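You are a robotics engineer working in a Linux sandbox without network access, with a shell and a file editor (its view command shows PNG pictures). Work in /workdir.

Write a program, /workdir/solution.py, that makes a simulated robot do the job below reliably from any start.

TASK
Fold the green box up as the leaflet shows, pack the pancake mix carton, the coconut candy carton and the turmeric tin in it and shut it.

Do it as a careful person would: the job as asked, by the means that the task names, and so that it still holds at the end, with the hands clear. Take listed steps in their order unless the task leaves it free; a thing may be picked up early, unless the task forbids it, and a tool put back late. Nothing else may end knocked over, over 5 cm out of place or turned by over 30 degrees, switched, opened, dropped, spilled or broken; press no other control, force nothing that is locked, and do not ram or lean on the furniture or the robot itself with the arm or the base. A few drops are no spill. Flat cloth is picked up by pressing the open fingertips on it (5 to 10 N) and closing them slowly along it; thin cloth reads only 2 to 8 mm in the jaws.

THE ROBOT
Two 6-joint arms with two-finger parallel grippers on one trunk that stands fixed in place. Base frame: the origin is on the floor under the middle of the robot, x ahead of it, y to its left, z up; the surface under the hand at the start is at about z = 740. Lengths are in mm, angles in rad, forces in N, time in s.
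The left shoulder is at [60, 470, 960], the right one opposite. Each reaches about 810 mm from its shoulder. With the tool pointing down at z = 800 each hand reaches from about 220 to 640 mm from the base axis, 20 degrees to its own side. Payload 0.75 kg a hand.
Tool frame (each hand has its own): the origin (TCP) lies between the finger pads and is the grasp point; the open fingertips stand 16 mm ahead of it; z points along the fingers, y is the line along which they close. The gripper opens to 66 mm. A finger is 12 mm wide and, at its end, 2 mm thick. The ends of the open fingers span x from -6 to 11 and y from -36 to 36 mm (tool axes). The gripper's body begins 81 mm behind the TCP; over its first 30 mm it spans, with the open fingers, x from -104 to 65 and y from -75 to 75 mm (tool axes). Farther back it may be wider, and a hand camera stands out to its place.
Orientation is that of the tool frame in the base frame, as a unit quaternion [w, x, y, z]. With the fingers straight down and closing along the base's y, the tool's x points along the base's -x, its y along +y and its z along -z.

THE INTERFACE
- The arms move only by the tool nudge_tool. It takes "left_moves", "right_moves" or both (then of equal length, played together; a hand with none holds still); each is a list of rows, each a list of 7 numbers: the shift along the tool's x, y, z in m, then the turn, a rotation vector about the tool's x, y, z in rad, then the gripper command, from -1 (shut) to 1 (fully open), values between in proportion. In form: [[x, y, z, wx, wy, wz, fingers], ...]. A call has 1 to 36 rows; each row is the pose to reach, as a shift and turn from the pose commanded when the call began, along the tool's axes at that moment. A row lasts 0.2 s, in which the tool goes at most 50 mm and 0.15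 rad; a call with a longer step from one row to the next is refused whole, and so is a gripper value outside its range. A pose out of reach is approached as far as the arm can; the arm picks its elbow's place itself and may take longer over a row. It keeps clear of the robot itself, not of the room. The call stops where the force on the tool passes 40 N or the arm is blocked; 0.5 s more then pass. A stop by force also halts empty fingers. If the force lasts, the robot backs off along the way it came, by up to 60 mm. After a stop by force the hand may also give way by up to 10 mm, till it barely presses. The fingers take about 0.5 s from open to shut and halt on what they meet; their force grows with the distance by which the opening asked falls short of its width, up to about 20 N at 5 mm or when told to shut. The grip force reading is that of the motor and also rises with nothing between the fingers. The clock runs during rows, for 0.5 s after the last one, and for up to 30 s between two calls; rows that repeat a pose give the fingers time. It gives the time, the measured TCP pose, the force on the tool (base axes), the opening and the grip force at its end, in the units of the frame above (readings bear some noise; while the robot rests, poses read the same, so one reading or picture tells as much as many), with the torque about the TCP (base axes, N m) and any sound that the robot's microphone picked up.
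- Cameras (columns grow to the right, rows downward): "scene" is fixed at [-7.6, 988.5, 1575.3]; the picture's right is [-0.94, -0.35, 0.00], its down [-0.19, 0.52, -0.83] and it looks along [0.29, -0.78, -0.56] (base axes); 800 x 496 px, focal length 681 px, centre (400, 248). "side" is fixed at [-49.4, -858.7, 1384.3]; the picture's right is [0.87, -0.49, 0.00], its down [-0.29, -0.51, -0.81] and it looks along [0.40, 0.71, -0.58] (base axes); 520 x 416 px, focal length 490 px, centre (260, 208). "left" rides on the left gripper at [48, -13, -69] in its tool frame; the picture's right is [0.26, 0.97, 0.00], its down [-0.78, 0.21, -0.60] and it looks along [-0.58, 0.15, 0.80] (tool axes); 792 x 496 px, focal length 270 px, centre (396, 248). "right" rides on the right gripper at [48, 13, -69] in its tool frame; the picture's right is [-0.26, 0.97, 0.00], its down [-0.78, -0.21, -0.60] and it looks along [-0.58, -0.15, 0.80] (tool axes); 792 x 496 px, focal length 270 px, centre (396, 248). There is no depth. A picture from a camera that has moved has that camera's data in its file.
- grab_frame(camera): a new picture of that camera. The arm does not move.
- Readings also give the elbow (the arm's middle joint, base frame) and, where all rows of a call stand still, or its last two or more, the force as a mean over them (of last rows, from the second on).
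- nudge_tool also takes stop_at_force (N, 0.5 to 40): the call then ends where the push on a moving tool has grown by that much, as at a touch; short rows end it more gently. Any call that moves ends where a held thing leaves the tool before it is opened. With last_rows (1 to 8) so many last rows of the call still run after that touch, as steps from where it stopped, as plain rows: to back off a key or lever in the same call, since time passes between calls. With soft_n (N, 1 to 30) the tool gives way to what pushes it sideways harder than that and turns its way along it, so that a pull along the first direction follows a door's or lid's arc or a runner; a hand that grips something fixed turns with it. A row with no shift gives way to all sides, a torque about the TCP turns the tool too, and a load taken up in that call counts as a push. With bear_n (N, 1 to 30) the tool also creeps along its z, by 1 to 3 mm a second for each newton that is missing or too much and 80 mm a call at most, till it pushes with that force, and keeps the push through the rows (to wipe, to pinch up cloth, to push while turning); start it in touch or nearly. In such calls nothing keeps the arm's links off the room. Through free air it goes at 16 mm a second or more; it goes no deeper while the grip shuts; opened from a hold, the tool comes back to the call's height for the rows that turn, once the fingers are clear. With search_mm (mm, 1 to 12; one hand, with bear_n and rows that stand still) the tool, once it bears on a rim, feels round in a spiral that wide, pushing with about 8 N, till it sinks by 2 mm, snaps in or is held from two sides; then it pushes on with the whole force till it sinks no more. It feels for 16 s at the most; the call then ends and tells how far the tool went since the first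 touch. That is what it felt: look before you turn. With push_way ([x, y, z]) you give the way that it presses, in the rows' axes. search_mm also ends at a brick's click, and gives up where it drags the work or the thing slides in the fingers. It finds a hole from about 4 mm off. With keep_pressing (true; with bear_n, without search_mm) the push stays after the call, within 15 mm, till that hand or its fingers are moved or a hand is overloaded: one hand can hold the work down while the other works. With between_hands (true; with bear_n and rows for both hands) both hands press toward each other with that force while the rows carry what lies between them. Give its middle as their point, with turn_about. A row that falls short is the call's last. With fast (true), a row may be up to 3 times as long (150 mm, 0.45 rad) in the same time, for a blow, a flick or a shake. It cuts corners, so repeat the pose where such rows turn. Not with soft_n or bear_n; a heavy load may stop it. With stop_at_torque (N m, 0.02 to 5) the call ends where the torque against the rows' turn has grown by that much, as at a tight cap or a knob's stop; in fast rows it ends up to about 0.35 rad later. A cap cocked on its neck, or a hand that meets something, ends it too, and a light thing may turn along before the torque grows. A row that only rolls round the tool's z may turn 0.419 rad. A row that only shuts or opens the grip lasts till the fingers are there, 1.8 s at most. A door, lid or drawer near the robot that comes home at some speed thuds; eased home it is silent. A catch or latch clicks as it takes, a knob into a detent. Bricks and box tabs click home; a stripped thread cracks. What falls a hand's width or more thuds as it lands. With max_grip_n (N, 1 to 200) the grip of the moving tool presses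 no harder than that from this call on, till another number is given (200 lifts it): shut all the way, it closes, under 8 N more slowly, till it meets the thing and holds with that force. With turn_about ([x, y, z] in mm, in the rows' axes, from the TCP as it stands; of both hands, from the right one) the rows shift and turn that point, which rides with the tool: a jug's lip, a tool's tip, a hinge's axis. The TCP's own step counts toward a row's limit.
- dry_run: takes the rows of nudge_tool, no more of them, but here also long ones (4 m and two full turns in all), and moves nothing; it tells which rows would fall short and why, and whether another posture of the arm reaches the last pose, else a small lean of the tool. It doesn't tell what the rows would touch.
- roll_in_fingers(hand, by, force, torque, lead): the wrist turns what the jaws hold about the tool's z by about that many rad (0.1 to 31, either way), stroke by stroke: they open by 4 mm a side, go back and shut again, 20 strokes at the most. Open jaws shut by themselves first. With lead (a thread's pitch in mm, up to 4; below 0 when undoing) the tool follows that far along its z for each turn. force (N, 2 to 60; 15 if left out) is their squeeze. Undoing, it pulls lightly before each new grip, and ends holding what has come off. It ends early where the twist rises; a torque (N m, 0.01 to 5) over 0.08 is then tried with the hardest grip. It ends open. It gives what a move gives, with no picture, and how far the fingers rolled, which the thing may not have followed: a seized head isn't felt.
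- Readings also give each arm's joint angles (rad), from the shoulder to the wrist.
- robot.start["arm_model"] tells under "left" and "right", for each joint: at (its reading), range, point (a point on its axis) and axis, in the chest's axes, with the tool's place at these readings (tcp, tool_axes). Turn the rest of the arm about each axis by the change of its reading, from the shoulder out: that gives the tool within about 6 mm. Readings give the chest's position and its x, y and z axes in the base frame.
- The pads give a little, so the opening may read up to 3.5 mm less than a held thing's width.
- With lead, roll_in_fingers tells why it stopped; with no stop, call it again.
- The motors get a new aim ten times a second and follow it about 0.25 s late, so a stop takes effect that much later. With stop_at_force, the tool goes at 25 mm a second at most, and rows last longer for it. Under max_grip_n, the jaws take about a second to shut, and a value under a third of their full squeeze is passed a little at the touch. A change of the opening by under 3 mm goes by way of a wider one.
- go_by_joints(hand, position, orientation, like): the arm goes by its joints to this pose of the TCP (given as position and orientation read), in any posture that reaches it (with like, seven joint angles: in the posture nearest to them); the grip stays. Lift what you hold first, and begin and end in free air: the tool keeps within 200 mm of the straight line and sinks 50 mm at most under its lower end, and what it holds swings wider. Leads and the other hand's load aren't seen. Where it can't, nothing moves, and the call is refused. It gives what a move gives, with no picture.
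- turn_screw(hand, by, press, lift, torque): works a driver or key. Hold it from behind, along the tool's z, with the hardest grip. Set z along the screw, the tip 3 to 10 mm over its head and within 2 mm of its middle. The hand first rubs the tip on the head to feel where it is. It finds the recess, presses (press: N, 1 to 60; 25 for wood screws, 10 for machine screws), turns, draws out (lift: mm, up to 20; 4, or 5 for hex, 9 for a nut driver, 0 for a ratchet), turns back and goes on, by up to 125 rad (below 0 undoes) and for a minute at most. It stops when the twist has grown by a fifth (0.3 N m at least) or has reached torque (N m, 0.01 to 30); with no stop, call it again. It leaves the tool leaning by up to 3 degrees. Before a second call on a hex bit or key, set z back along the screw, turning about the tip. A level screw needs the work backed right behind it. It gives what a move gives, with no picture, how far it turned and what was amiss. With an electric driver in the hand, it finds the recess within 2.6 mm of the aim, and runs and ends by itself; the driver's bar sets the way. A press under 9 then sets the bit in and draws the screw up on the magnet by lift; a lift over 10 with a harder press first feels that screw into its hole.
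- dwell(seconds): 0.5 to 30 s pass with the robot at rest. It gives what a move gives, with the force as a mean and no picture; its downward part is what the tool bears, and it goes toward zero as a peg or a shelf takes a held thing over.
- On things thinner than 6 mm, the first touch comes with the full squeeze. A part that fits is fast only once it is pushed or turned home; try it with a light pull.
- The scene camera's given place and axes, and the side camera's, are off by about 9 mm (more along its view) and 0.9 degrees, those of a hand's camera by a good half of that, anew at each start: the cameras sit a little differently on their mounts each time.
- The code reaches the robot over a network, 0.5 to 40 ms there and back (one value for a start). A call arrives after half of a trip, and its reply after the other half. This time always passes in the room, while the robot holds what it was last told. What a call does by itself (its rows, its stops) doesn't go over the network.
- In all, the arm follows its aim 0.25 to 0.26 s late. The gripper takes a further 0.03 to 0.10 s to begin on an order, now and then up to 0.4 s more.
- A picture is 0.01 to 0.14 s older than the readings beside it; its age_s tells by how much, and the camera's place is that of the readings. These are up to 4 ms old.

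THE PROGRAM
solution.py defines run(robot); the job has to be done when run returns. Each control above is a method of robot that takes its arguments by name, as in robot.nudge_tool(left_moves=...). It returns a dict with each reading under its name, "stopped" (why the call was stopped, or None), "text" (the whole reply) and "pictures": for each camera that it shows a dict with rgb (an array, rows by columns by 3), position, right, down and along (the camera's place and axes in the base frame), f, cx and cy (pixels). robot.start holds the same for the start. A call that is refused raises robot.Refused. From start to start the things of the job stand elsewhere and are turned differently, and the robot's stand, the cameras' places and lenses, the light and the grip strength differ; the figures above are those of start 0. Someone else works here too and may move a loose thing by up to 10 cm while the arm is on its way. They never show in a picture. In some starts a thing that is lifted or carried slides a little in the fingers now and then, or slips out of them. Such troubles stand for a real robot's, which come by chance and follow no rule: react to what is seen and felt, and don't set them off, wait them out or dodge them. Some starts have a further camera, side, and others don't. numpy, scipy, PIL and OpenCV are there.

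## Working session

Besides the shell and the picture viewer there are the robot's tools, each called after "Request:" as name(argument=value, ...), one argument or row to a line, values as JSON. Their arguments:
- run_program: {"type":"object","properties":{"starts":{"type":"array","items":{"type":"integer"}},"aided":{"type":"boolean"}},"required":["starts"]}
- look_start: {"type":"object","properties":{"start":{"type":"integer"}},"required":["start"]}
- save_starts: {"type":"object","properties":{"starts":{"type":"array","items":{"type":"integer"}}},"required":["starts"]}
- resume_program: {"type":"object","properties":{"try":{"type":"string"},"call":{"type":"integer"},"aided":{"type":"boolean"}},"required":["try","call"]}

Start 0 reads:
t: 0.0
left_position: [320.2, 152.7, 1046.5]
left_orientation: [-0.003, 0.0, 1.0, 0.004]
left_wrist_force: [1.3, -0.2, 0.1]
left_moment: [0.01, 0.01, 0.03]
left_grip_width: 66.0
left_gripper_force: 0.0
left_joint angles: [0.885, 0.18, 0.0, 1.384, 0.0, 1.588, 0.885]
left_elbow: [130.9, 383.1, 1244.0]
right_position: [322.0, -147.1, 1035.8]
right_orientation: [-0.003, -0.001, 1.0, -0.004]
right_wrist_force: [-0.4, 0.2, -0.9]
right_moment: [-0.04, 0.01, 0.01]
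right_grip_width: 66.0
right_gripper_force: 0.1
right_joint angles: [0.888, 0.201, 0.0, 1.391, 0.0, 1.56, 0.887]
right_elbow: [135.0, -378.0, 1241.9]
chest position: [-0.2, -0.1, 959.7]
chest axes: [[1.0, 0.0, 0.0], [0.0, 1.0, 0.0], [0.0, 0.0, 1.0]]
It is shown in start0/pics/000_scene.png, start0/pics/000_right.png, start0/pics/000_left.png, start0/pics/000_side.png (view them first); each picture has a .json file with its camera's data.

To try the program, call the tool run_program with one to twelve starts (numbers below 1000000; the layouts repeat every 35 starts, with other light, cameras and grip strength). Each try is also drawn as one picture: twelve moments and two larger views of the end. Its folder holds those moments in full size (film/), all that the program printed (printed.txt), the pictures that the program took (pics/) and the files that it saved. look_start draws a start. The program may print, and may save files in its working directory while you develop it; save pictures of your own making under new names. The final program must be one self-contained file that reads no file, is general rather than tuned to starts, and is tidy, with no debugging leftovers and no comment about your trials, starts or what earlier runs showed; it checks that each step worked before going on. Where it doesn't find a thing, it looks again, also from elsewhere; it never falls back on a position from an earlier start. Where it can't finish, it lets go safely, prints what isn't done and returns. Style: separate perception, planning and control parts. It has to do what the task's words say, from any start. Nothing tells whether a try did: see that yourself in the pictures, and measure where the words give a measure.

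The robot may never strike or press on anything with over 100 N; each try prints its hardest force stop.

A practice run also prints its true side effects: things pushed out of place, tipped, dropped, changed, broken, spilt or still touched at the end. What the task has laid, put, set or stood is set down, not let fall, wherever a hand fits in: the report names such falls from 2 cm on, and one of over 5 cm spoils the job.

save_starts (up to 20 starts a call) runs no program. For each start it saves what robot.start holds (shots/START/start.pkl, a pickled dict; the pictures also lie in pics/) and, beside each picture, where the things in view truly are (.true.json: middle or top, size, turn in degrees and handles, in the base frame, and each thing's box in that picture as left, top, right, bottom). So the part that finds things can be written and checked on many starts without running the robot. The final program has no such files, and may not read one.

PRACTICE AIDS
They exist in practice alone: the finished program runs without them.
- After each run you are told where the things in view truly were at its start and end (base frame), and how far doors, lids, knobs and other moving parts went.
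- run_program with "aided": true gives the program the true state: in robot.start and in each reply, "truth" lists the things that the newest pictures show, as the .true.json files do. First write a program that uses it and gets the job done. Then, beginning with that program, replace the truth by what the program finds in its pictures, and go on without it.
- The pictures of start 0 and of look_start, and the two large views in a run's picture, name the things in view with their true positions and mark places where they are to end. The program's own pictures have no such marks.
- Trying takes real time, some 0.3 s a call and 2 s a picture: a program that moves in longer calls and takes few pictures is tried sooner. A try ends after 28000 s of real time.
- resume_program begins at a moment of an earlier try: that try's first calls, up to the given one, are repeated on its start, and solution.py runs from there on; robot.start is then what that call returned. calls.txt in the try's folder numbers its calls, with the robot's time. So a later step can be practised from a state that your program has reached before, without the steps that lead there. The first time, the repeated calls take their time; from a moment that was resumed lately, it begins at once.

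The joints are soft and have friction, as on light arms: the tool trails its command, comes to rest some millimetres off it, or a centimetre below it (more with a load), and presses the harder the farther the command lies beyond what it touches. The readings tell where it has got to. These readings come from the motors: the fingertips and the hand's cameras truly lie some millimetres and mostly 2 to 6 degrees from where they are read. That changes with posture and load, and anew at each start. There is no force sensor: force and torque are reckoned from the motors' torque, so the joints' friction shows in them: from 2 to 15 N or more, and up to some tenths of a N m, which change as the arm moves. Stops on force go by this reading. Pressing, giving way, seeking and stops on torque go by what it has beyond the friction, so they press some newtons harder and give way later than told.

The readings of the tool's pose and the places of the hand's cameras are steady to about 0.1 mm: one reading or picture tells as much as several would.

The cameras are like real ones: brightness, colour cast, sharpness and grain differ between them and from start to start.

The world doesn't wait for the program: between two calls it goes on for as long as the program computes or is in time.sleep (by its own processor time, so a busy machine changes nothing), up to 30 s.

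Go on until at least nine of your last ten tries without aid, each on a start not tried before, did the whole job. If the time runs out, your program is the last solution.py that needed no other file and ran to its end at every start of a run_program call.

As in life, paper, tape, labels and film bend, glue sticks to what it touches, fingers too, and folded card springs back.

```bash
cd /workdir; ls -laR . | head -100; nproc; free -g; python3 -c "import cv2, scipy, numpy; print(cv2.__version__, scipy.__version__, numpy.__version__)"; python3 --version
```

```text
.:
total 16
drwxr-xr-x  4 agent agent 4096 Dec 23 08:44 .
drwxr-xr-x 22 root  root  4096 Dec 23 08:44 ..
drwxr-xr-x  2 agent agent 4096 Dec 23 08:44 pics
drwxr-xr-x  3 agent agent 4096 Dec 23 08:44 start0

./pics:
total 8
drwxr-xr-x 2 agent agent 4096 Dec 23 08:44 .
drwxr-xr-x 4 agent agent 4096 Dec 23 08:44 ..

./start0:
total 12
drwxr-xr-x 3 agent agent 4096 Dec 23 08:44 .
drwxr-xr-x 4 agent agent 4096 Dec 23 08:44 ..
drwxr-xr-x 2 agent agent 4096 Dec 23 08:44 pics

./start0/pics:
total 1848
drwxr-xr-x 2 agent agent   4096 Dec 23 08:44 .
drwxr-xr-x 3 agent agent   4096 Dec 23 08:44 ..
-rw-r--r-- 1 agent agent    193 Jan  1  1970 000_left.json
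-rw-r--r-- 1 agent agent 558383 Jan  1  1970 000_left.png
-rw-r--r-- 1 agent agent    198 Jan  1  1970 000_right.json
-rw-r--r-- 1 agent agent 491771 Jan  1  1970 000_right.png
-rw-r--r-- 1 agent agent    195 Jan  1  1970 000_scene.json
-rw-r--r-- 1 agent agent 517544 Jan  1  1970 000_scene.png
-rw-r--r-- 1 agent agent    196 Jan  1  1970 000_side.json
-rw-r--r-- 1 agent agent 288049 Jan  1  1970 000_side.png
2
               total        used        free      shared  buff/cache   available
Mem:               3           0           3           0           0           3
Swap:              0           0           0
4.12.0 1.16.1 2.3.5
Python 3.13.15
```

View /workdir/start0/pics/000_scene.png

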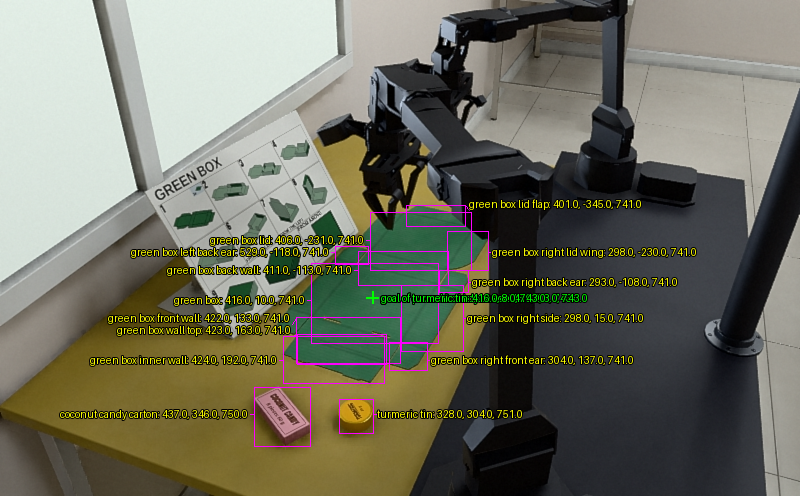

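View /workdir/start0/pics/000_right.png

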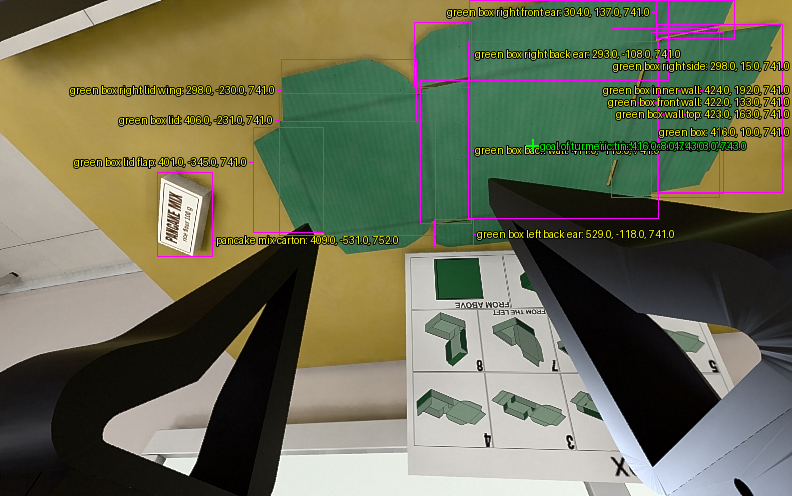

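View /workdir/start0/pics/000_left.png

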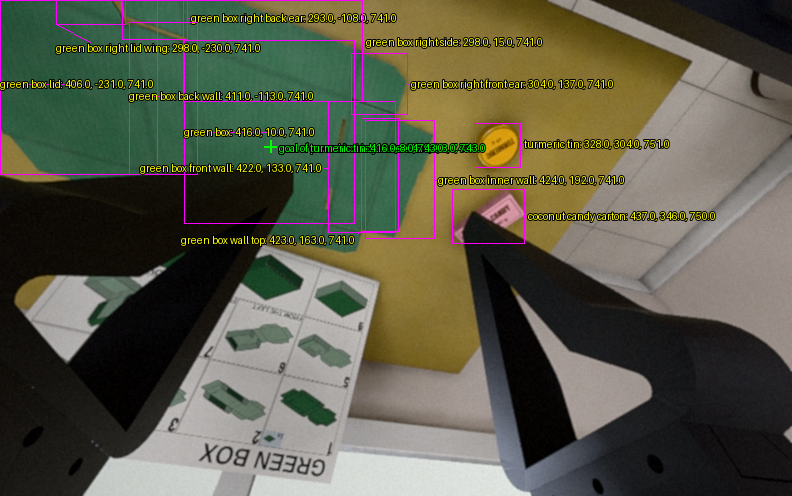

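View /workdir/start0/pics/000_side.png

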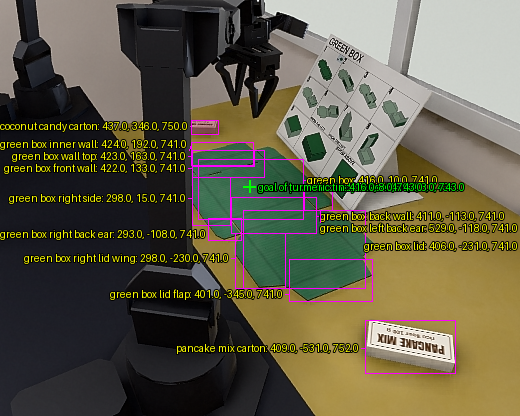

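Request:
save_starts(
  starts=[0,1,2,3,4,5,6,7,8,9,10,11,12,13,14,15,16,17,18,19],
)

```text
shots/0: start.pkl, pics/000_scene.true.json, pics/000_right.true.json, pics/000_left.true.json, pics/000_side.true.json
shots/1: start.pkl, pics/000_scene.true.json, pics/000_right.true.json, pics/000_left.true.json, pics/000_side.true.json
shots/2: start.pkl, pics/000_scene.true.json, pics/000_right.true.json, pics/000_left.true.json, pics/000_side.true.json
shots/3: start.pkl, pics/000_scene.true.json, pics/000_right.true.json, pics/000_left.true.json, pics/000_side.true.json
shots/4: start.pkl, pics/000_scene.true.json, pics/000_right.true.json, pics/000_left.true.json, pics/000_side.true.json
shots/5: start.pkl, pics/000_scene.true.json, pics/000_right.true.json, pics/000_left.true.json, pics/000_side.true.json
shots/6: start.pkl, pics/000_scene.true.json, pics/000_right.true.json, pics/000_left.true.json, pics/000_side.true.json
shots/7: start.pkl, pics/000_scene.true.json, pics/000_right.true.json, pics/000_left.true.json, pics/000_side.true.json
shots/8: start.pkl, pics/000_scene.true.json, pics/000_right.true.json, pics/000_left.true.json, pics/000_side.true.json
shots/9: start.pkl, pics/000_scene.true.json, pics/000_right.true.json, pics/000_left.true.json, pics/000_side.true.json
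shots/10: start.pkl, pics/000_scene.true.json, pics/000_right.true.json, pics/000_left.true.json, pics/000_side.true.json
shots/11: start.pkl, pics/000_scene.true.json, pics/000_right.true.json, pics/000_left.true.json, pics/000_side.true.json
shots/12: start.pkl, pics/000_scene.true.json, pics/000_right.true.json, pics/000_left.true.json, pics/000_side.true.json
shots/13: start.pkl, pics/000_scene.true.json, pics/000_right.true.json, pics/000_left.true.json, pics/000_side.true.json
shots/14: start.pkl, pics/000_scene.true.json, pics/000_right.true.json, pics/000_left.true.json, pics/000_side.true.json
shots/15: start.pkl, pics/000_scene.true.json, pics/000_right.true.json, pics/000_left.true.json, pics/000_side.true.json
shots/16: start.pkl, pics/000_scene.true.json, pics/000_right.true.json, pics/000_left.true.json, pics/000_side.true.json
shots/17: start.pkl, pics/000_scene.true.json, pics/000_right.true.json, pics/000_left.true.json, pics/000_side.true.json
shots/18: start.pkl, pics/000_scene.true.json, pics/000_right.true.json, pics/000_left.true.json, pics/000_side.true.json
shots/19: start.pkl, pics/000_scene.true.json, pics/000_right.true.json, pics/000_left.true.json, pics/000_side.true.json
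```

```bash
cd /workdir; cat start0/pics/*.json; ls -R shots | head -40
```

```text
{"position": [272.2, 139.7, 1116.3], "right": [-0.2558, 0.9667, 0.0102], "down": [0.779, 0.1998, 0.5943], "along": [0.5725, 0.16, -0.8042], "f": 269.5, "cx": 396.0, "cy": 248.0, "age_s": 0.037}{"position": [274.5, -134.5, 1105.4], "right": [0.2545, 0.967, -0.0098], "down": [0.7793, -0.1991, 0.5943], "along": [0.5727, -0.1589, -0.8042], "f": 269.5, "cx": 396.0, "cy": 248.0, "age_s": 0.037}{"position": [-7.6, 988.5, 1575.3], "right": [-0.937, -0.3492, 0.0], "down": [-0.1944, 0.5215, -0.8308], "along": [0.2901, -0.7785, -0.5566], "f": 681.4, "cx": 400.0, "cy": 248.0, "age_s": 0.034}{"position": [-49.4, -858.7, 1384.3], "right": [0.8691, -0.4947, 0.0], "down": [-0.2885, -0.5069, -0.8123], "along": [0.4018, 0.706, -0.5832], "f": 489.5, "cx": 260.0, "cy": 208.0, "age_s": 0.031}shots:
0
1
10
11
12
13
14
15
16
17
18
19
2
3
4
5
6
7
8
9

shots/0:
pics
start.pkl

shots/0/pics:
000_left.json
000_left.png
000_left.true.json
000_right.json
000_right.png
000_right.true.json
000_scene.json
000_scene.png
000_scene.true.json
000_side.json
000_side.png
000_side.true.json
```

Request:
save_starts(
  starts=[20,21,22,23,24,25,26,27,28,29,30,31,32,33,34],
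)

```text
shots/20: start.pkl, pics/000_scene.true.json, pics/000_right.true.json, pics/000_left.true.json, pics/000_side.true.json
shots/21: start.pkl, pics/000_scene.true.json, pics/000_right.true.json, pics/000_left.true.json, pics/000_side.true.json
shots/22: start.pkl, pics/000_scene.true.json, pics/000_right.true.json, pics/000_left.true.json, pics/000_side.true.json
shots/23: start.pkl, pics/000_scene.true.json, pics/000_right.true.json, pics/000_left.true.json, pics/000_side.true.json
shots/24: start.pkl, pics/000_scene.true.json, pics/000_right.true.json, pics/000_left.true.json, pics/000_side.true.json
shots/25: start.pkl, pics/000_scene.true.json, pics/000_right.true.json, pics/000_left.true.json, pics/000_side.true.json
shots/26: start.pkl, pics/000_scene.true.json, pics/000_right.true.json, pics/000_left.true.json, pics/000_side.true.json
shots/27: start.pkl, pics/000_scene.true.json, pics/000_right.true.json, pics/000_left.true.json, pics/000_side.true.json
shots/28: start.pkl, pics/000_scene.true.json, pics/000_right.true.json, pics/000_left.true.json, pics/000_side.true.json
shots/29: start.pkl, pics/000_scene.true.json, pics/000_right.true.json, pics/000_left.true.json, pics/000_side.true.json
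shots/30: start.pkl, pics/000_scene.true.json, pics/000_right.true.json, pics/000_left.true.json, pics/000_side.true.json
shots/31: start.pkl, pics/000_scene.true.json, pics/000_right.true.json, pics/000_left.true.json, pics/000_side.true.json
shots/32: start.pkl, pics/000_scene.true.json, pics/000_right.true.json, pics/000_left.true.json, pics/000_side.true.json
shots/33: start.pkl, pics/000_scene.true.json, pics/000_right.true.json, pics/000_left.true.json, pics/000_side.true.json
shots/34: start.pkl, pics/000_scene.true.json, pics/000_right.true.json, pics/000_left.true.json, pics/000_side.true.json
```

```bash
cd /workdir; python3 -c "
import pickle, json, numpy as np
d=pickle.load(open('shots/0/start.pkl','rb'))
for k,v in d.items():
    if k=='pictures':
        for c,p in v.items(): print(c,{a:(b.shape if hasattr(b,'shape') else b) for a,b in p.items()})
    else: print(k,':',v)
"; cat shots/0/pics/000_right.true.json
```

```text
stopped : None
text : t: 0.0
left_position: [320.2, 152.7, 1046.5]
left_orientation: [-0.003, 0.0, 1.0, 0.004]
left_wrist_force: [1.3, -0.2, 0.1]
left_moment: [0.01, 0.01, 0.03]
left_grip_width: 66.0
left_gripper_force: 0.0
left_joint angles: [0.885, 0.18, 0.0, 1.384, 0.0, 1.588, 0.885]
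left_elbow: [130.9, 383.1, 1244.0]
right_position: [322.0, -147.1, 1035.8]
right_orientation: [-0.003, -0.001, 1.0, -0.004]
right_wrist_force: [-0.4, 0.2, -0.9]
right_moment: [-0.04, 0.01, 0.01]
right_grip_width: 66.0
right_gripper_force: 0.1
right_joint angles: [0.888, 0.201, 0.0, 1.391, 0.0, 1.56, 0.887]
right_elbow: [135.0, -378.0, 1241.9]
chest position: [-0.2, -0.1, 959.7]
chest axes: [[1.0, 0.0, 0.0], [0.0, 1.0, 0.0], [0.0, 0.0, 1.0]]
t : 0.0
left_position : [320.2, 152.7, 1046.5]
left_orientation : [-0.003, 0.0, 1.0, 0.004]
left_wrist_force : [1.3, -0.2, 0.1]
left_moment : [0.01, 0.01, 0.03]
left_grip_width : 66.0
left_gripper_force : 0.0
left_joint angles : [0.885, 0.18, 0.0, 1.384, 0.0, 1.588, 0.885]
left_elbow : [130.9, 383.1, 1244.0]
right_position : [322.0, -147.1, 1035.8]
right_orientation : [-0.003, -0.001, 1.0, -0.004]
right_wrist_force : [-0.4, 0.2, -0.9]
right_moment : [-0.04, 0.01, 0.01]
right_grip_width : 66.0
right_gripper_force : 0.1
right_joint angles : [0.888, 0.201, 0.0, 1.391, 0.0, 1.56, 0.887]
right_elbow : [135.0, -378.0, 1241.9]
chest position : [-0.2, -0.1, 959.7]
chest axes : [[1.0, 0.0, 0.0], [0.0, 1.0, 0.0], [0.0, 0.0, 1.0]]
scene {'position': (3,), 'right': (3,), 'down': (3,), 'along': (3,), 'f': 681.4, 'cx': 400.0, 'cy': 248.0, 'age_s': 0.034, 'rgb': (496, 800, 3)}
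right {'position': (3,), 'right': (3,), 'down': (3,), 'along': (3,), 'f': 269.5, 'cx': 396.0, 'cy': 248.0, 'age_s': 0.037, 'rgb': (496, 792, 3)}
left {'position': (3,), 'right': (3,), 'down': (3,), 'along': (3,), 'f': 269.5, 'cx': 396.0, 'cy': 248.0, 'age_s': 0.037, 'rgb': (496, 792, 3)}
side {'position': (3,), 'right': (3,), 'down': (3,), 'along': (3,), 'f': 489.5, 'cx': 260.0, 'cy': 208.0, 'age_s': 0.031, 'rgb': (416, 520, 3)}
arm_model : {'left': {'at': [0.88471, 0.18029, 0.0, 1.38457, -0.00035, 1.5886, 0.88401], 'range': [[-3.05433, 3.05433], [-1.81514, 1.22173], [0.0, 0.0], [0.03491, 3.10669], [-3.05433, 3.05433], [-1.8326, 2.19911], [-3.05433, 3.05433]], 'point': [[60.0, 470.0, -48.0], [60.0, 470.0, 0.0], [60.0, 470.0, 0.0], [131.2, 383.1, 284.5], [257.9, 228.3, 285.7], [321.2, 151.0, 286.3], [320.5, 151.9, 181.5]], 'axis': [[0.0, 0.0, -1.0], [0.7737, 0.6335, 0.0], [0.0, 0.0, 0.0], [0.7737, 0.6335, 0.0], [-0.6335, 0.7737, -0.006], [0.7737, 0.6335, 0.0003], [0.0072, -0.0093, 0.9999]], 'slides': [False, False, False, False, False, False, False], 'tcp': [319.9, 152.8, 86.5], 'tool_axes': [[-1.0, -0.0002, 0.0064], [-0.0001, 1.0, 0.0093], [-0.0064, 0.0093, -0.9999]]}, 'right': {'at': [0.88872, 0.20071, 0.0, 1.39138, 0.00035, 1.56067, 0.88593], 'range': [[-3.05433, 3.05433], [-1.81514, 1.22173], [0.0, 0.0], [0.03491, 3.10669], [-3.05433, 3.05433], [-1.8326, 2.19911], [-3.05433, 3.05433]], 'point': [[60.0, -470.0, -48.1], [60.0, -470.0, 0.0], [60.0, -470.0, 0.0], [134.5, -378.3, 282.1], [260.6, -223.1, 277.8], [323.6, -145.4, 275.7], [322.8, -146.3, 170.9]], 'axis': [[0.0, 0.0, 1.0], [-0.7762, 0.6304, 0.0], [0.0, 0.0, 0.0], [-0.7762, 0.6304, 0.0], [0.6303, 0.7761, -0.0214], [-0.7762, 0.6304, 0.0004], [-0.0074, -0.0085, -0.9999]], 'slides': [False, False, False, False, False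, False, False], 'tcp': [322.2, -147.1, 75.9], 'tool_axes': [[-1.0, -0.0019, 0.0066], [-0.002, 1.0, -0.0085], [-0.0066, -0.0085, -0.9999]]}}
{"time_s": 0.0, "things": [{"name": "green box", "centre": [416.0, 10.0, 741.0], "size": [183.0, 193.0, 3.0], "yaw": 178.0, "tilt": 0, "foot_top_z": [740.0, 743.0], "box": [468, 41, 658, 218]}, {"name": "pancake mix carton", "centre": [409.0, -531.0, 752.0], "size": [130.0, 55.0, 24.0], "yaw": 136.0, "tilt": 0, "foot_top_z": [740.0, 764.0], "box": [157, 172, 212, 256]}, {"name": "green box inside", "top": [416.0, 8.0, 743.0], "size": [156.0, 156.0], "yaw": 178.0}, {"name": "coconut candy carton", "centre": [437.0, 346.0, 750.0], "size": [100.0, 45.0, 20.0], "yaw": 148.0, "tilt": 0, "foot_top_z": [740.0, 760.0]}, {"name": "turmeric tin", "centre": [328.0, 304.0, 751.0], "size": [54.0, 54.0, 22.0], "yaw": -40.0, "tilt": 0, "foot_top_z": [740.0, 762.0]}, {"name": "green box right back ear", "centre": [293.0, -108.0, 741.0], "handles": [[296.0, -130.0, 741.0]], "moves": "turns", "axis": [-1.0, 0.04, 0.0], "pivot": [294.0, -78.0, 741.0], "now": 0.0, "shut_open": [90.0, 0.0], "box": [414, 22, 471, 87]}, {"name": "green box right lid wing", "centre": [298.0, -230.0, 741.0], "handles": [[281.0, -242.0, 741.0]], "moves": "turns", "axis": [0.04, 1.0, 0.0], "pivot": [319.0, -228.0, 741.0], "now": 0.0, "shut_open": [90.0, 0.0], "box": [281, 59, 416, 121]}, {"name": "green box right front ear", "centre": [304.0, 137.0, 741.0], "handles": [[309.0, 160.0, 741.0]], "moves": "turns", "axis": [1.0, -0.04, 0.0], "pivot": [302.0, 108.0, 741.0], "now": -0.0, "shut_open": [90.0, 0.0], "box": [656, 0, 734, 38]}, {"name": "green box back wall", "centre": [411.0, -113.0, 741.0], "moves": "turns", "axis": [-1.0, 0.04, 0.0], "pivot": [412.0, -87.0, 741.0], "now":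 -0.0, "shut_open": [90.0, 0.0], "box": [420, 80, 471, 223]}, {"name": "green box lid", "centre": [406.0, -231.0, 741.0], "moves": "turns", "axis": [-1.0, 0.04, 0.0], "pivot": [410.0, -140.0, 741.0], "now": 0.0, "shut_open": [90.0, 0.0], "box": [279, 93, 435, 235]}, {"name": "green box wall top", "centre": [423.0, 163.0, 741.0], "moves": "turns", "axis": [1.0, -0.04, 0.0], "pivot": [423.0, 159.0, 741.0], "now": -0.0, "shut_open": [90.0, 0.0], "box": [651, 32, 723, 193]}, {"name": "green box front wall", "centre": [422.0, 133.0, 741.0], "moves": "turns", "axis": [1.0, -0.04, 0.0], "pivot": [421.0, 106.0, 741.0], "now": -0.0, "shut_open": [90.0, 0.0], "box": [611, 28, 719, 197]}, {"name": "green box inner wall", "centre": [424.0, 192.0, 741.0], "handles": [[425.0, 210.0, 741.0]], "moves": "turns", "axis": [1.0, -0.04, 0.0], "pivot": [423.0, 166.0, 741.0], "now": -0.0, "shut_open": [90.0, 0.0], "box": [657, 24, 782, 192]}, {"name": "green box right side", "centre": [298.0, 15.0, 741.0], "moves": "turns", "axis": [0.04, 1.0, 0.0], "pivot": [325.0, 14.0, 741.0], "now": 0.0, "shut_open": [90.0, 0.0], "box": [469, 0, 668, 80]}, {"name": "green box left back ear", "centre": [529.0, -118.0, 741.0], "handles": [[517.0, -140.0, 741.0]], "moves": "turns", "axis": [-1.0, 0.04, 0.0], "pivot": [531.0, -88.0, 741.0], "now": 0.0, "shut_open": [90.0, 0.0], "box": [434, 219, 473, 247]}, {"name": "green box lid flap", "centre": [401.0, -345.0, 741.0], "handles": [[400.0, -359.0, 741.0]], "moves": "turns", "axis": [-1.0, 0.04, 0.0], "pivot": [402.0, -322.0, 741.0], "now": 0.0, "shut_open": [90.0, 0.0], "box": [253, 127, 323, 232]}]}
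```

```bash
cd /workdir; mkdir -p tools tmp; cat > tools/summ.py <<'E'
import json,glob,pickle
for s in range(35):
    T={}
    for f in glob.glob(f'shots/{s}/pics/*.true.json'):
        for t in json.load(open(f))['things']: T[t['name']]=t
    d=pickle.load(open(f'shots/{s}/start.pkl','rb'))
    b=T['green box']
    print(s,list(d['pictures'])[3:], 'box',b['centre'],b['size'],b['yaw'],'lid',T.get('green box lid',{}).get('centre'),'chest',d['chest position'])
    for n in ['pancake mix carton','coconut candy carton','turmeric tin']:
        if n in T: print('      ',n,T[n]['centre'],T[n]['size'],T[n]['yaw'])
    o=[n for n in T if not n.startswith('green box') and n not in ['pancake mix carton','coconut candy carton','turmeric tin']]
    if o: print('   other',[(n,T[n].get('centre'),T[n].get('size')) for n in o])
E
python3 tools/summ.py
```

```text
0 ['side'] box [416.0, 10.0, 741.0] [183.0, 193.0, 3.0] 178.0 lid [406.0, -231.0, 741.0] chest [-0.2, -0.1, 959.7]
       pancake mix carton [409.0, -531.0, 752.0] [130.0, 55.0, 24.0] 136.0
       coconut candy carton [437.0, 346.0, 750.0] [100.0, 45.0, 20.0] 148.0
       turmeric tin [328.0, 304.0, 751.0] [54.0, 54.0, 22.0] -40.0
1 ['side'] box [449.0, 106.0, 741.0] [183.0, 193.0, 3.0] 178.0 lid [439.0, -135.0, 741.0] chest [-0.2, 0.1, 960.1]
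       pancake mix carton [502.0, -442.0, 752.0] [130.0, 55.0, 24.0] 96.0
       coconut candy carton [494.0, 388.0, 750.0] [100.0, 45.0, 20.0] -168.0
       turmeric tin [654.0, 269.0, 751.0] [54.0, 54.0, 22.0] -119.0
2 ['side'] box [452.0, 101.0, 741.0] [183.0, 193.0, 3.0] 147.0 lid [319.0, -100.0, 741.0] chest [-0.2, 0.1, 960.1]
       pancake mix carton [420.0, -397.0, 752.0] [130.0, 55.0, 24.0] -48.0
       coconut candy carton [411.0, 419.0, 750.0] [100.0, 45.0, 20.0] 164.0
       turmeric tin [608.0, 330.0, 751.0] [54.0, 54.0, 22.0] -38.0
3 ['side'] box [420.0, 112.0, 741.0] [183.0, 193.0, 3.0] -168.0 lid [472.0, -124.0, 741.0] chest [-0.2, 0.2, 960.0]
       pancake mix carton [468.0, -513.0, 752.0] [130.0, 55.0, 24.0] 20.0
       coconut candy carton [435.0, 426.0, 750.0] [100.0, 45.0, 20.0] 11.0
       turmeric tin [325.0, 366.0, 751.0] [54.0, 54.0, 22.0] 13.0
4 ['side'] box [423.0, 87.0, 741.0] [183.0, 193.0, 3.0] -173.0 lid [452.0, -152.0, 741.0] chest [-0.1, 0.2, 960.1]
       pancake mix carton [592.0, -499.0, 752.0] [130.0, 55.0, 24.0] 161.0
       coconut candy carton [668.0, 226.0, 750.0] [100.0, 45.0, 20.0] -174.0
       turmeric tin [463.0, 376.0, 751.0] [54.0, 54.0, 22.0] -68.0
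5 ['side'] box [364.0, 50.0, 741.0] [183.0, 193.0, 3.0] 176.0 lid [349.0, -191.0, 741.0] chest [-0.2, -0.0, 960.0]
       pancake mix carton [433.0, -427.0, 752.0] [130.0, 55.0, 24.0] -94.0
       coconut candy carton [317.0, 367.0, 750.0] [100.0, 45.0, 20.0] 100.0
       turmeric tin [559.0, 310.0, 751.0] [54.0, 54.0, 22.0] 131.0
6 ['side'] box [475.0, -29.0, 741.0] [183.0, 193.0, 3.0] 168.0 lid [424.0, -265.0, 741.0] chest [0.0, -0.1, 960.2]
       pancake mix carton [598.0, -497.0, 752.0] [130.0, 55.0, 24.0] -169.0
       coconut candy carton [672.0, 263.0, 750.0] [100.0, 45.0, 20.0] -105.0
       turmeric tin [482.0, 308.0, 751.0] [54.0, 54.0, 22.0] -50.0
7 ['side'] box [452.0, 101.0, 741.0] [183.0, 193.0, 3.0] -176.0 lid [469.0, -140.0, 741.0] chest [-0.0, -0.1, 959.9]
       pancake mix carton [520.0, -404.0, 752.0] [130.0, 55.0, 24.0] -113.0
       coconut candy carton [541.0, 428.0, 750.0] [100.0, 45.0, 20.0] -63.0
       turmeric tin [312.0, 407.0, 751.0] [54.0, 54.0, 22.0] 28.0
8 ['side'] box [409.0, 0.0, 741.0] [183.0, 193.0, 3.0] -172.0 lid [444.0, -239.0, 741.0] chest [0.3, -0.2, 959.9]
       pancake mix carton [355.0, -446.0, 752.0] [130.0, 55.0, 24.0] 140.0
       coconut candy carton [418.0, 303.0, 750.0] [100.0, 45.0, 20.0] 114.0
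       turmeric tin [301.0, 274.0, 751.0] [54.0, 54.0, 22.0] 2.0
9 ['side'] box [332.0, 31.0, 741.0] [183.0, 193.0, 3.0] 144.0 lid [191.0, -166.0, 741.0] chest [-0.0, 0.0, 960.1]
       pancake mix carton [544.0, -431.0, 752.0] [130.0, 55.0, 24.0] -118.0
       coconut candy carton [399.0, 324.0, 750.0] [100.0, 45.0, 20.0] -102.0
       turmeric tin [314.0, 377.0, 751.0] [54.0, 54.0, 22.0] 150.0
   other [('leaflet', [650.0, 23.0, 873.0], [420.0, 193.0, 265.0])]
10 ['side'] box [437.0, 30.0, 741.0] [183.0, 193.0, 3.0] -170.0 lid [478.0, -208.0, 741.0] chest [-0.0, 0.2, 960.0]
       pancake mix carton [394.0, -430.0, 752.0] [130.0, 55.0, 24.0] 175.0
       coconut candy carton [400.0, 307.0, 750.0] [100.0, 45.0, 20.0] 4.0
       turmeric tin [397.0, 486.0, 751.0] [54.0, 54.0, 22.0] -83.0
11 ['side'] box [495.0, 30.0, 741.0] [183.0, 193.0, 3.0] 173.0 lid [465.0, -209.0, 741.0] chest [-0.1, -0.1, 960.2]
       pancake mix carton [516.0, -467.0, 752.0] [130.0, 55.0, 24.0] -68.0
       coconut candy carton [593.0, 405.0, 750.0] [100.0, 45.0, 20.0] -107.0
       turmeric tin [488.0, 431.0, 751.0] [54.0, 54.0, 22.0] -15.0
12 ['side'] box [459.0, 78.0, 741.0] [183.0, 193.0, 3.0] -175.0 lid [481.0, -162.0, 741.0] chest [-0.0, -0.0, 960.0]
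       pancake mix carton [408.0, -432.0, 752.0] [130.0, 55.0, 24.0] -172.0
       coconut candy carton [631.0, 349.0, 750.0] [100.0, 45.0, 20.0] -27.0
       turmeric tin [300.0, 374.0, 751.0] [54.0, 54.0, 22.0] -114.0
13 ['side'] box [448.0, 80.0, 741.0] [183.0, 193.0, 3.0] 179.0 lid [446.0, -161.0, 741.0] chest [0.1, 0.2, 960.0]
       pancake mix carton [529.0, -398.0, 752.0] [130.0, 55.0, 24.0] -151.0
       coconut candy carton [477.0, 421.0, 750.0] [100.0, 45.0, 20.0] 116.0
       turmeric tin [354.0, 388.0, 751.0] [54.0, 54.0, 22.0] 96.0
14 ['side'] box [380.0, 100.0, 741.0] [183.0, 193.0, 3.0] -163.0 lid [449.0, -131.0, 741.0] chest [0.1, -0.0, 960.0]
       pancake mix carton [574.0, -426.0, 752.0] [130.0, 55.0, 24.0] 113.0
       coconut candy carton [648.0, 350.0, 750.0] [100.0, 45.0, 20.0] -150.0
       turmeric tin [323.0, 487.0, 751.0] [54.0, 54.0, 22.0] 120.0
15 ['side'] box [404.0, -29.0, 741.0] [183.0, 193.0, 3.0] 164.0 lid [338.0, -261.0, 741.0] chest [0.0, 0.1, 959.9]
       pancake mix carton [464.0, -496.0, 752.0] [130.0, 55.0, 24.0] 85.0
       coconut candy carton [496.0, 276.0, 750.0] [100.0, 45.0, 20.0] -161.0
       turmeric tin [359.0, 295.0, 751.0] [54.0, 54.0, 22.0] -76.0
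16 ['side'] box [367.0, 43.0, 741.0] [183.0, 193.0, 3.0] 145.0 lid [229.0, -154.0, 741.0] chest [0.0, 0.0, 960.0]
       pancake mix carton [363.0, -446.0, 752.0] [130.0, 55.0, 24.0] 31.0
       coconut candy carton [503.0, 320.0, 750.0] [100.0, 45.0, 20.0] -37.0
       turmeric tin [397.0, 313.0, 751.0] [54.0, 54.0, 22.0] 121.0
17 ['side'] box [405.0, 33.0, 741.0] [183.0, 193.0, 3.0] 160.0 lid [322.0, -194.0, 741.0] chest [0.0, 0.1, 960.2]
       pancake mix carton [598.0, -418.0, 752.0] [130.0, 55.0, 24.0] -155.0
       coconut candy carton [623.0, 266.0, 750.0] [100.0, 45.0, 20.0] -16.0
       turmeric tin [380.0, 323.0, 751.0] [54.0, 54.0, 22.0] -118.0
18 ['side'] box [460.0, 7.0, 741.0] [183.0, 193.0, 3.0] -175.0 lid [480.0, -234.0, 741.0] chest [-0.1, -0.0, 960.0]
       pancake mix carton [575.0, -448.0, 752.0] [130.0, 55.0, 24.0] 104.0
       coconut candy carton [528.0, 341.0, 750.0] [100.0, 45.0, 20.0] 51.0
       turmeric tin [373.0, 351.0, 751.0] [54.0, 54.0, 22.0] -18.0
19 ['side'] box [388.0, 75.0, 741.0] [183.0, 193.0, 3.0] 165.0 lid [327.0, -159.0, 741.0] chest [0.0, -0.0, 959.9]
       pancake mix carton [324.0, -379.0, 752.0] [130.0, 55.0, 24.0] 39.0
       coconut candy carton [384.0, 501.0, 750.0] [100.0, 45.0, 20.0] -111.0
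       turmeric tin [533.0, 344.0, 751.0] [54.0, 54.0, 22.0] -120.0
20 ['side'] box [425.0, 4.0, 741.0] [183.0, 193.0, 3.0] 149.0 lid [299.0, -202.0, 741.0] chest [0.0, 0.0, 959.9]
       pancake mix carton [398.0, -441.0, 752.0] [130.0, 55.0, 24.0] 137.0
       coconut candy carton [481.0, 448.0, 750.0] [100.0, 45.0, 20.0] -55.0
       turmeric tin [324.0, 377.0, 751.0] [54.0, 54.0, 22.0] 142.0
21 ['side'] box [412.0, -48.0, 741.0] [183.0, 193.0, 3.0] 155.0 lid [311.0, -267.0, 741.0] chest [-0.0, -0.0, 959.9]
       pancake mix carton [609.0, -446.0, 752.0] [130.0, 55.0, 24.0] 8.0
       coconut candy carton [487.0, 232.0, 750.0] [100.0, 45.0, 20.0] -88.0
       turmeric tin [316.0, 399.0, 751.0] [54.0, 54.0, 22.0] -167.0
22 ['side'] box [425.0, 172.0, 741.0] [183.0, 193.0, 3.0] 153.0 lid [315.0, -43.0, 741.0] chest [-0.1, 0.0, 960.0]
       pancake mix carton [354.0, -324.0, 752.0] [130.0, 55.0, 24.0] -16.0
       coconut candy carton [628.0, 472.0, 750.0] [100.0, 45.0, 20.0] -50.0
       turmeric tin [439.0, 517.0, 751.0] [54.0, 54.0, 22.0] -95.0
23 ['side'] box [400.0, 113.0, 741.0] [183.0, 193.0, 3.0] -173.0 lid [428.0, -126.0, 741.0] chest [-0.1, -0.1, 959.9]
       pancake mix carton [395.0, -404.0, 752.0] [130.0, 55.0, 24.0] 49.0
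       coconut candy carton [624.0, 329.0, 750.0] [100.0, 45.0, 20.0] 44.0
       turmeric tin [388.0, 503.0, 751.0] [54.0, 54.0, 22.0] -123.0
24 ['side'] box [395.0, 84.0, 741.0] [183.0, 193.0, 3.0] 164.0 lid [330.0, -148.0, 741.0] chest [-0.0, -0.1, 959.9]
       pancake mix carton [626.0, -320.0, 752.0] [130.0, 55.0, 24.0] 178.0
       coconut candy carton [523.0, 441.0, 750.0] [100.0, 45.0, 20.0] -100.0
       turmeric tin [401.0, 415.0, 751.0] [54.0, 54.0, 22.0] -109.0
25 ['side'] box [373.0, -59.0, 741.0] [183.0, 193.0, 3.0] 165.0 lid [308.0, -291.0, 741.0] chest [-0.1, 0.0, 959.9]
       pancake mix carton [463.0, -484.0, 752.0] [130.0, 55.0, 24.0] -158.0
       coconut candy carton [448.0, 234.0, 750.0] [100.0, 45.0, 20.0] 4.0
       turmeric tin [314.0, 267.0, 751.0] [54.0, 54.0, 22.0] -145.0
26 ['side'] box [375.0, -38.0, 741.0] [183.0, 193.0, 3.0] 157.0 lid [282.0, -260.0, 741.0] chest [0.1, 0.1, 960.1]
       pancake mix carton [575.0, -489.0, 752.0] [130.0, 55.0, 24.0] 139.0
       coconut candy carton [315.0, 382.0, 750.0] [100.0, 45.0, 20.0] 10.0
       turmeric tin [351.0, 276.0, 751.0] [54.0, 54.0, 22.0] -14.0
27 ['side'] box [395.0, 79.0, 741.0] [183.0, 193.0, 3.0] -171.0 lid [434.0, -160.0, 741.0] chest [-0.2, -0.3, 960.0]
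       pancake mix carton [410.0, -476.0, 752.0] [130.0, 55.0, 24.0] 58.0
       coconut candy carton [553.0, 379.0, 750.0] [100.0, 45.0, 20.0] 55.0
       turmeric tin [286.0, 320.0, 751.0] [54.0, 54.0, 22.0] -81.0
28 ['side'] box [472.0, 23.0, 741.0] [183.0, 193.0, 3.0] -180.0 lid [472.0, -218.0, 741.0] chest [-0.1, 0.0, 960.1]
       pancake mix carton [513.0, -473.0, 752.0] [130.0, 55.0, 24.0] -114.0
       coconut candy carton [420.0, 353.0, 750.0] [100.0, 45.0, 20.0] 84.0
       turmeric tin [285.0, 333.0, 751.0] [54.0, 54.0, 22.0] 8.0
29 ['side'] box [449.0, 36.0, 741.0] [183.0, 193.0, 3.0] -176.0 lid [467.0, -204.0, 741.0] chest [-0.0, 0.1, 960.1]
       pancake mix carton [282.0, -396.0, 752.0] [130.0, 55.0, 24.0] 93.0
       coconut candy carton [493.0, 328.0, 750.0] [100.0, 45.0, 20.0] -52.0
       turmeric tin [349.0, 301.0, 751.0] [54.0, 54.0, 22.0] -55.0
30 ['side'] box [439.0, 249.0, 741.0] [183.0, 193.0, 3.0] -177.0 lid [451.0, 8.0, 741.0] chest [0.2, -0.0, 960.0]
       pancake mix carton [351.0, -335.0, 752.0] [130.0, 55.0, 24.0] -5.0
       coconut candy carton [418.0, 548.0, 750.0] [100.0, 45.0, 20.0] 80.0
       turmeric tin [316.0, 519.0, 751.0] [54.0, 54.0, 22.0] 2.0
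31 ['side'] box [492.0, 33.0, 741.0] [183.0, 193.0, 3.0] 166.0 lid [432.0, -201.0, 741.0] chest [0.2, 0.2, 959.9]
       pancake mix carton [462.0, -479.0, 752.0] [130.0, 55.0, 24.0] -29.0
       coconut candy carton [346.0, 261.0, 750.0] [100.0, 45.0, 20.0] 18.0
       turmeric tin [594.0, 356.0, 751.0] [54.0, 54.0, 22.0] 180.0
32 ['side'] box [295.0, 32.0, 741.0] [183.0, 193.0, 3.0] -166.0 lid [352.0, -202.0, 741.0] chest [-0.3, -0.2, 959.8]
       pancake mix carton [490.0, -398.0, 752.0] [130.0, 55.0, 24.0] 22.0
       coconut candy carton [455.0, 315.0, 750.0] [100.0, 45.0, 20.0] -42.0
       turmeric tin [343.0, 479.0, 751.0] [54.0, 54.0, 22.0] -45.0
33 ['side'] box [412.0, 45.0, 741.0] [183.0, 193.0, 3.0] 172.0 lid [380.0, -194.0, 741.0] chest [-0.1, 0.1, 960.0]
       pancake mix carton [337.0, -418.0, 752.0] [130.0, 55.0, 24.0] -168.0
       coconut candy carton [492.0, 310.0, 750.0] [100.0, 45.0, 20.0] -24.0
       turmeric tin [305.0, 353.0, 751.0] [54.0, 54.0, 22.0] 101.0
34 ['side'] box [414.0, 99.0, 741.0] [183.0, 193.0, 3.0] 168.0 lid [364.0, -137.0, 741.0] chest [-0.0, 0.0, 960.0]
       pancake mix carton [445.0, -415.0, 752.0] [130.0, 55.0, 24.0] 83.0
       coconut candy carton [706.0, 374.0, 750.0] [100.0, 45.0, 20.0] 40.0
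       turmeric tin [396.0, 372.0, 751.0] [54.0, 54.0, 22.0] 136.0
```

```bash
cd /workdir; python3 -c "
import cv2,numpy as np
ims=[cv2.resize(cv2.imread(f'shots/{s}/pics/000_scene.png'),(500,310),interpolation=cv2.INTER_AREA) for s in range(16)]
cv2.imwrite('tmp/a.png',np.vstack([np.hstack(ims[i*4:i*4+4]) for i in range(4)]))
im=cv2.imread('shots/0/pics/000_scene.png')
cv2.imwrite('tmp/b.png',cv2.resize(im[90:400,130:510],None,fx=4,fy=4,interpolation=cv2.INTER_CUBIC))
"
```

```text
(no output)
```

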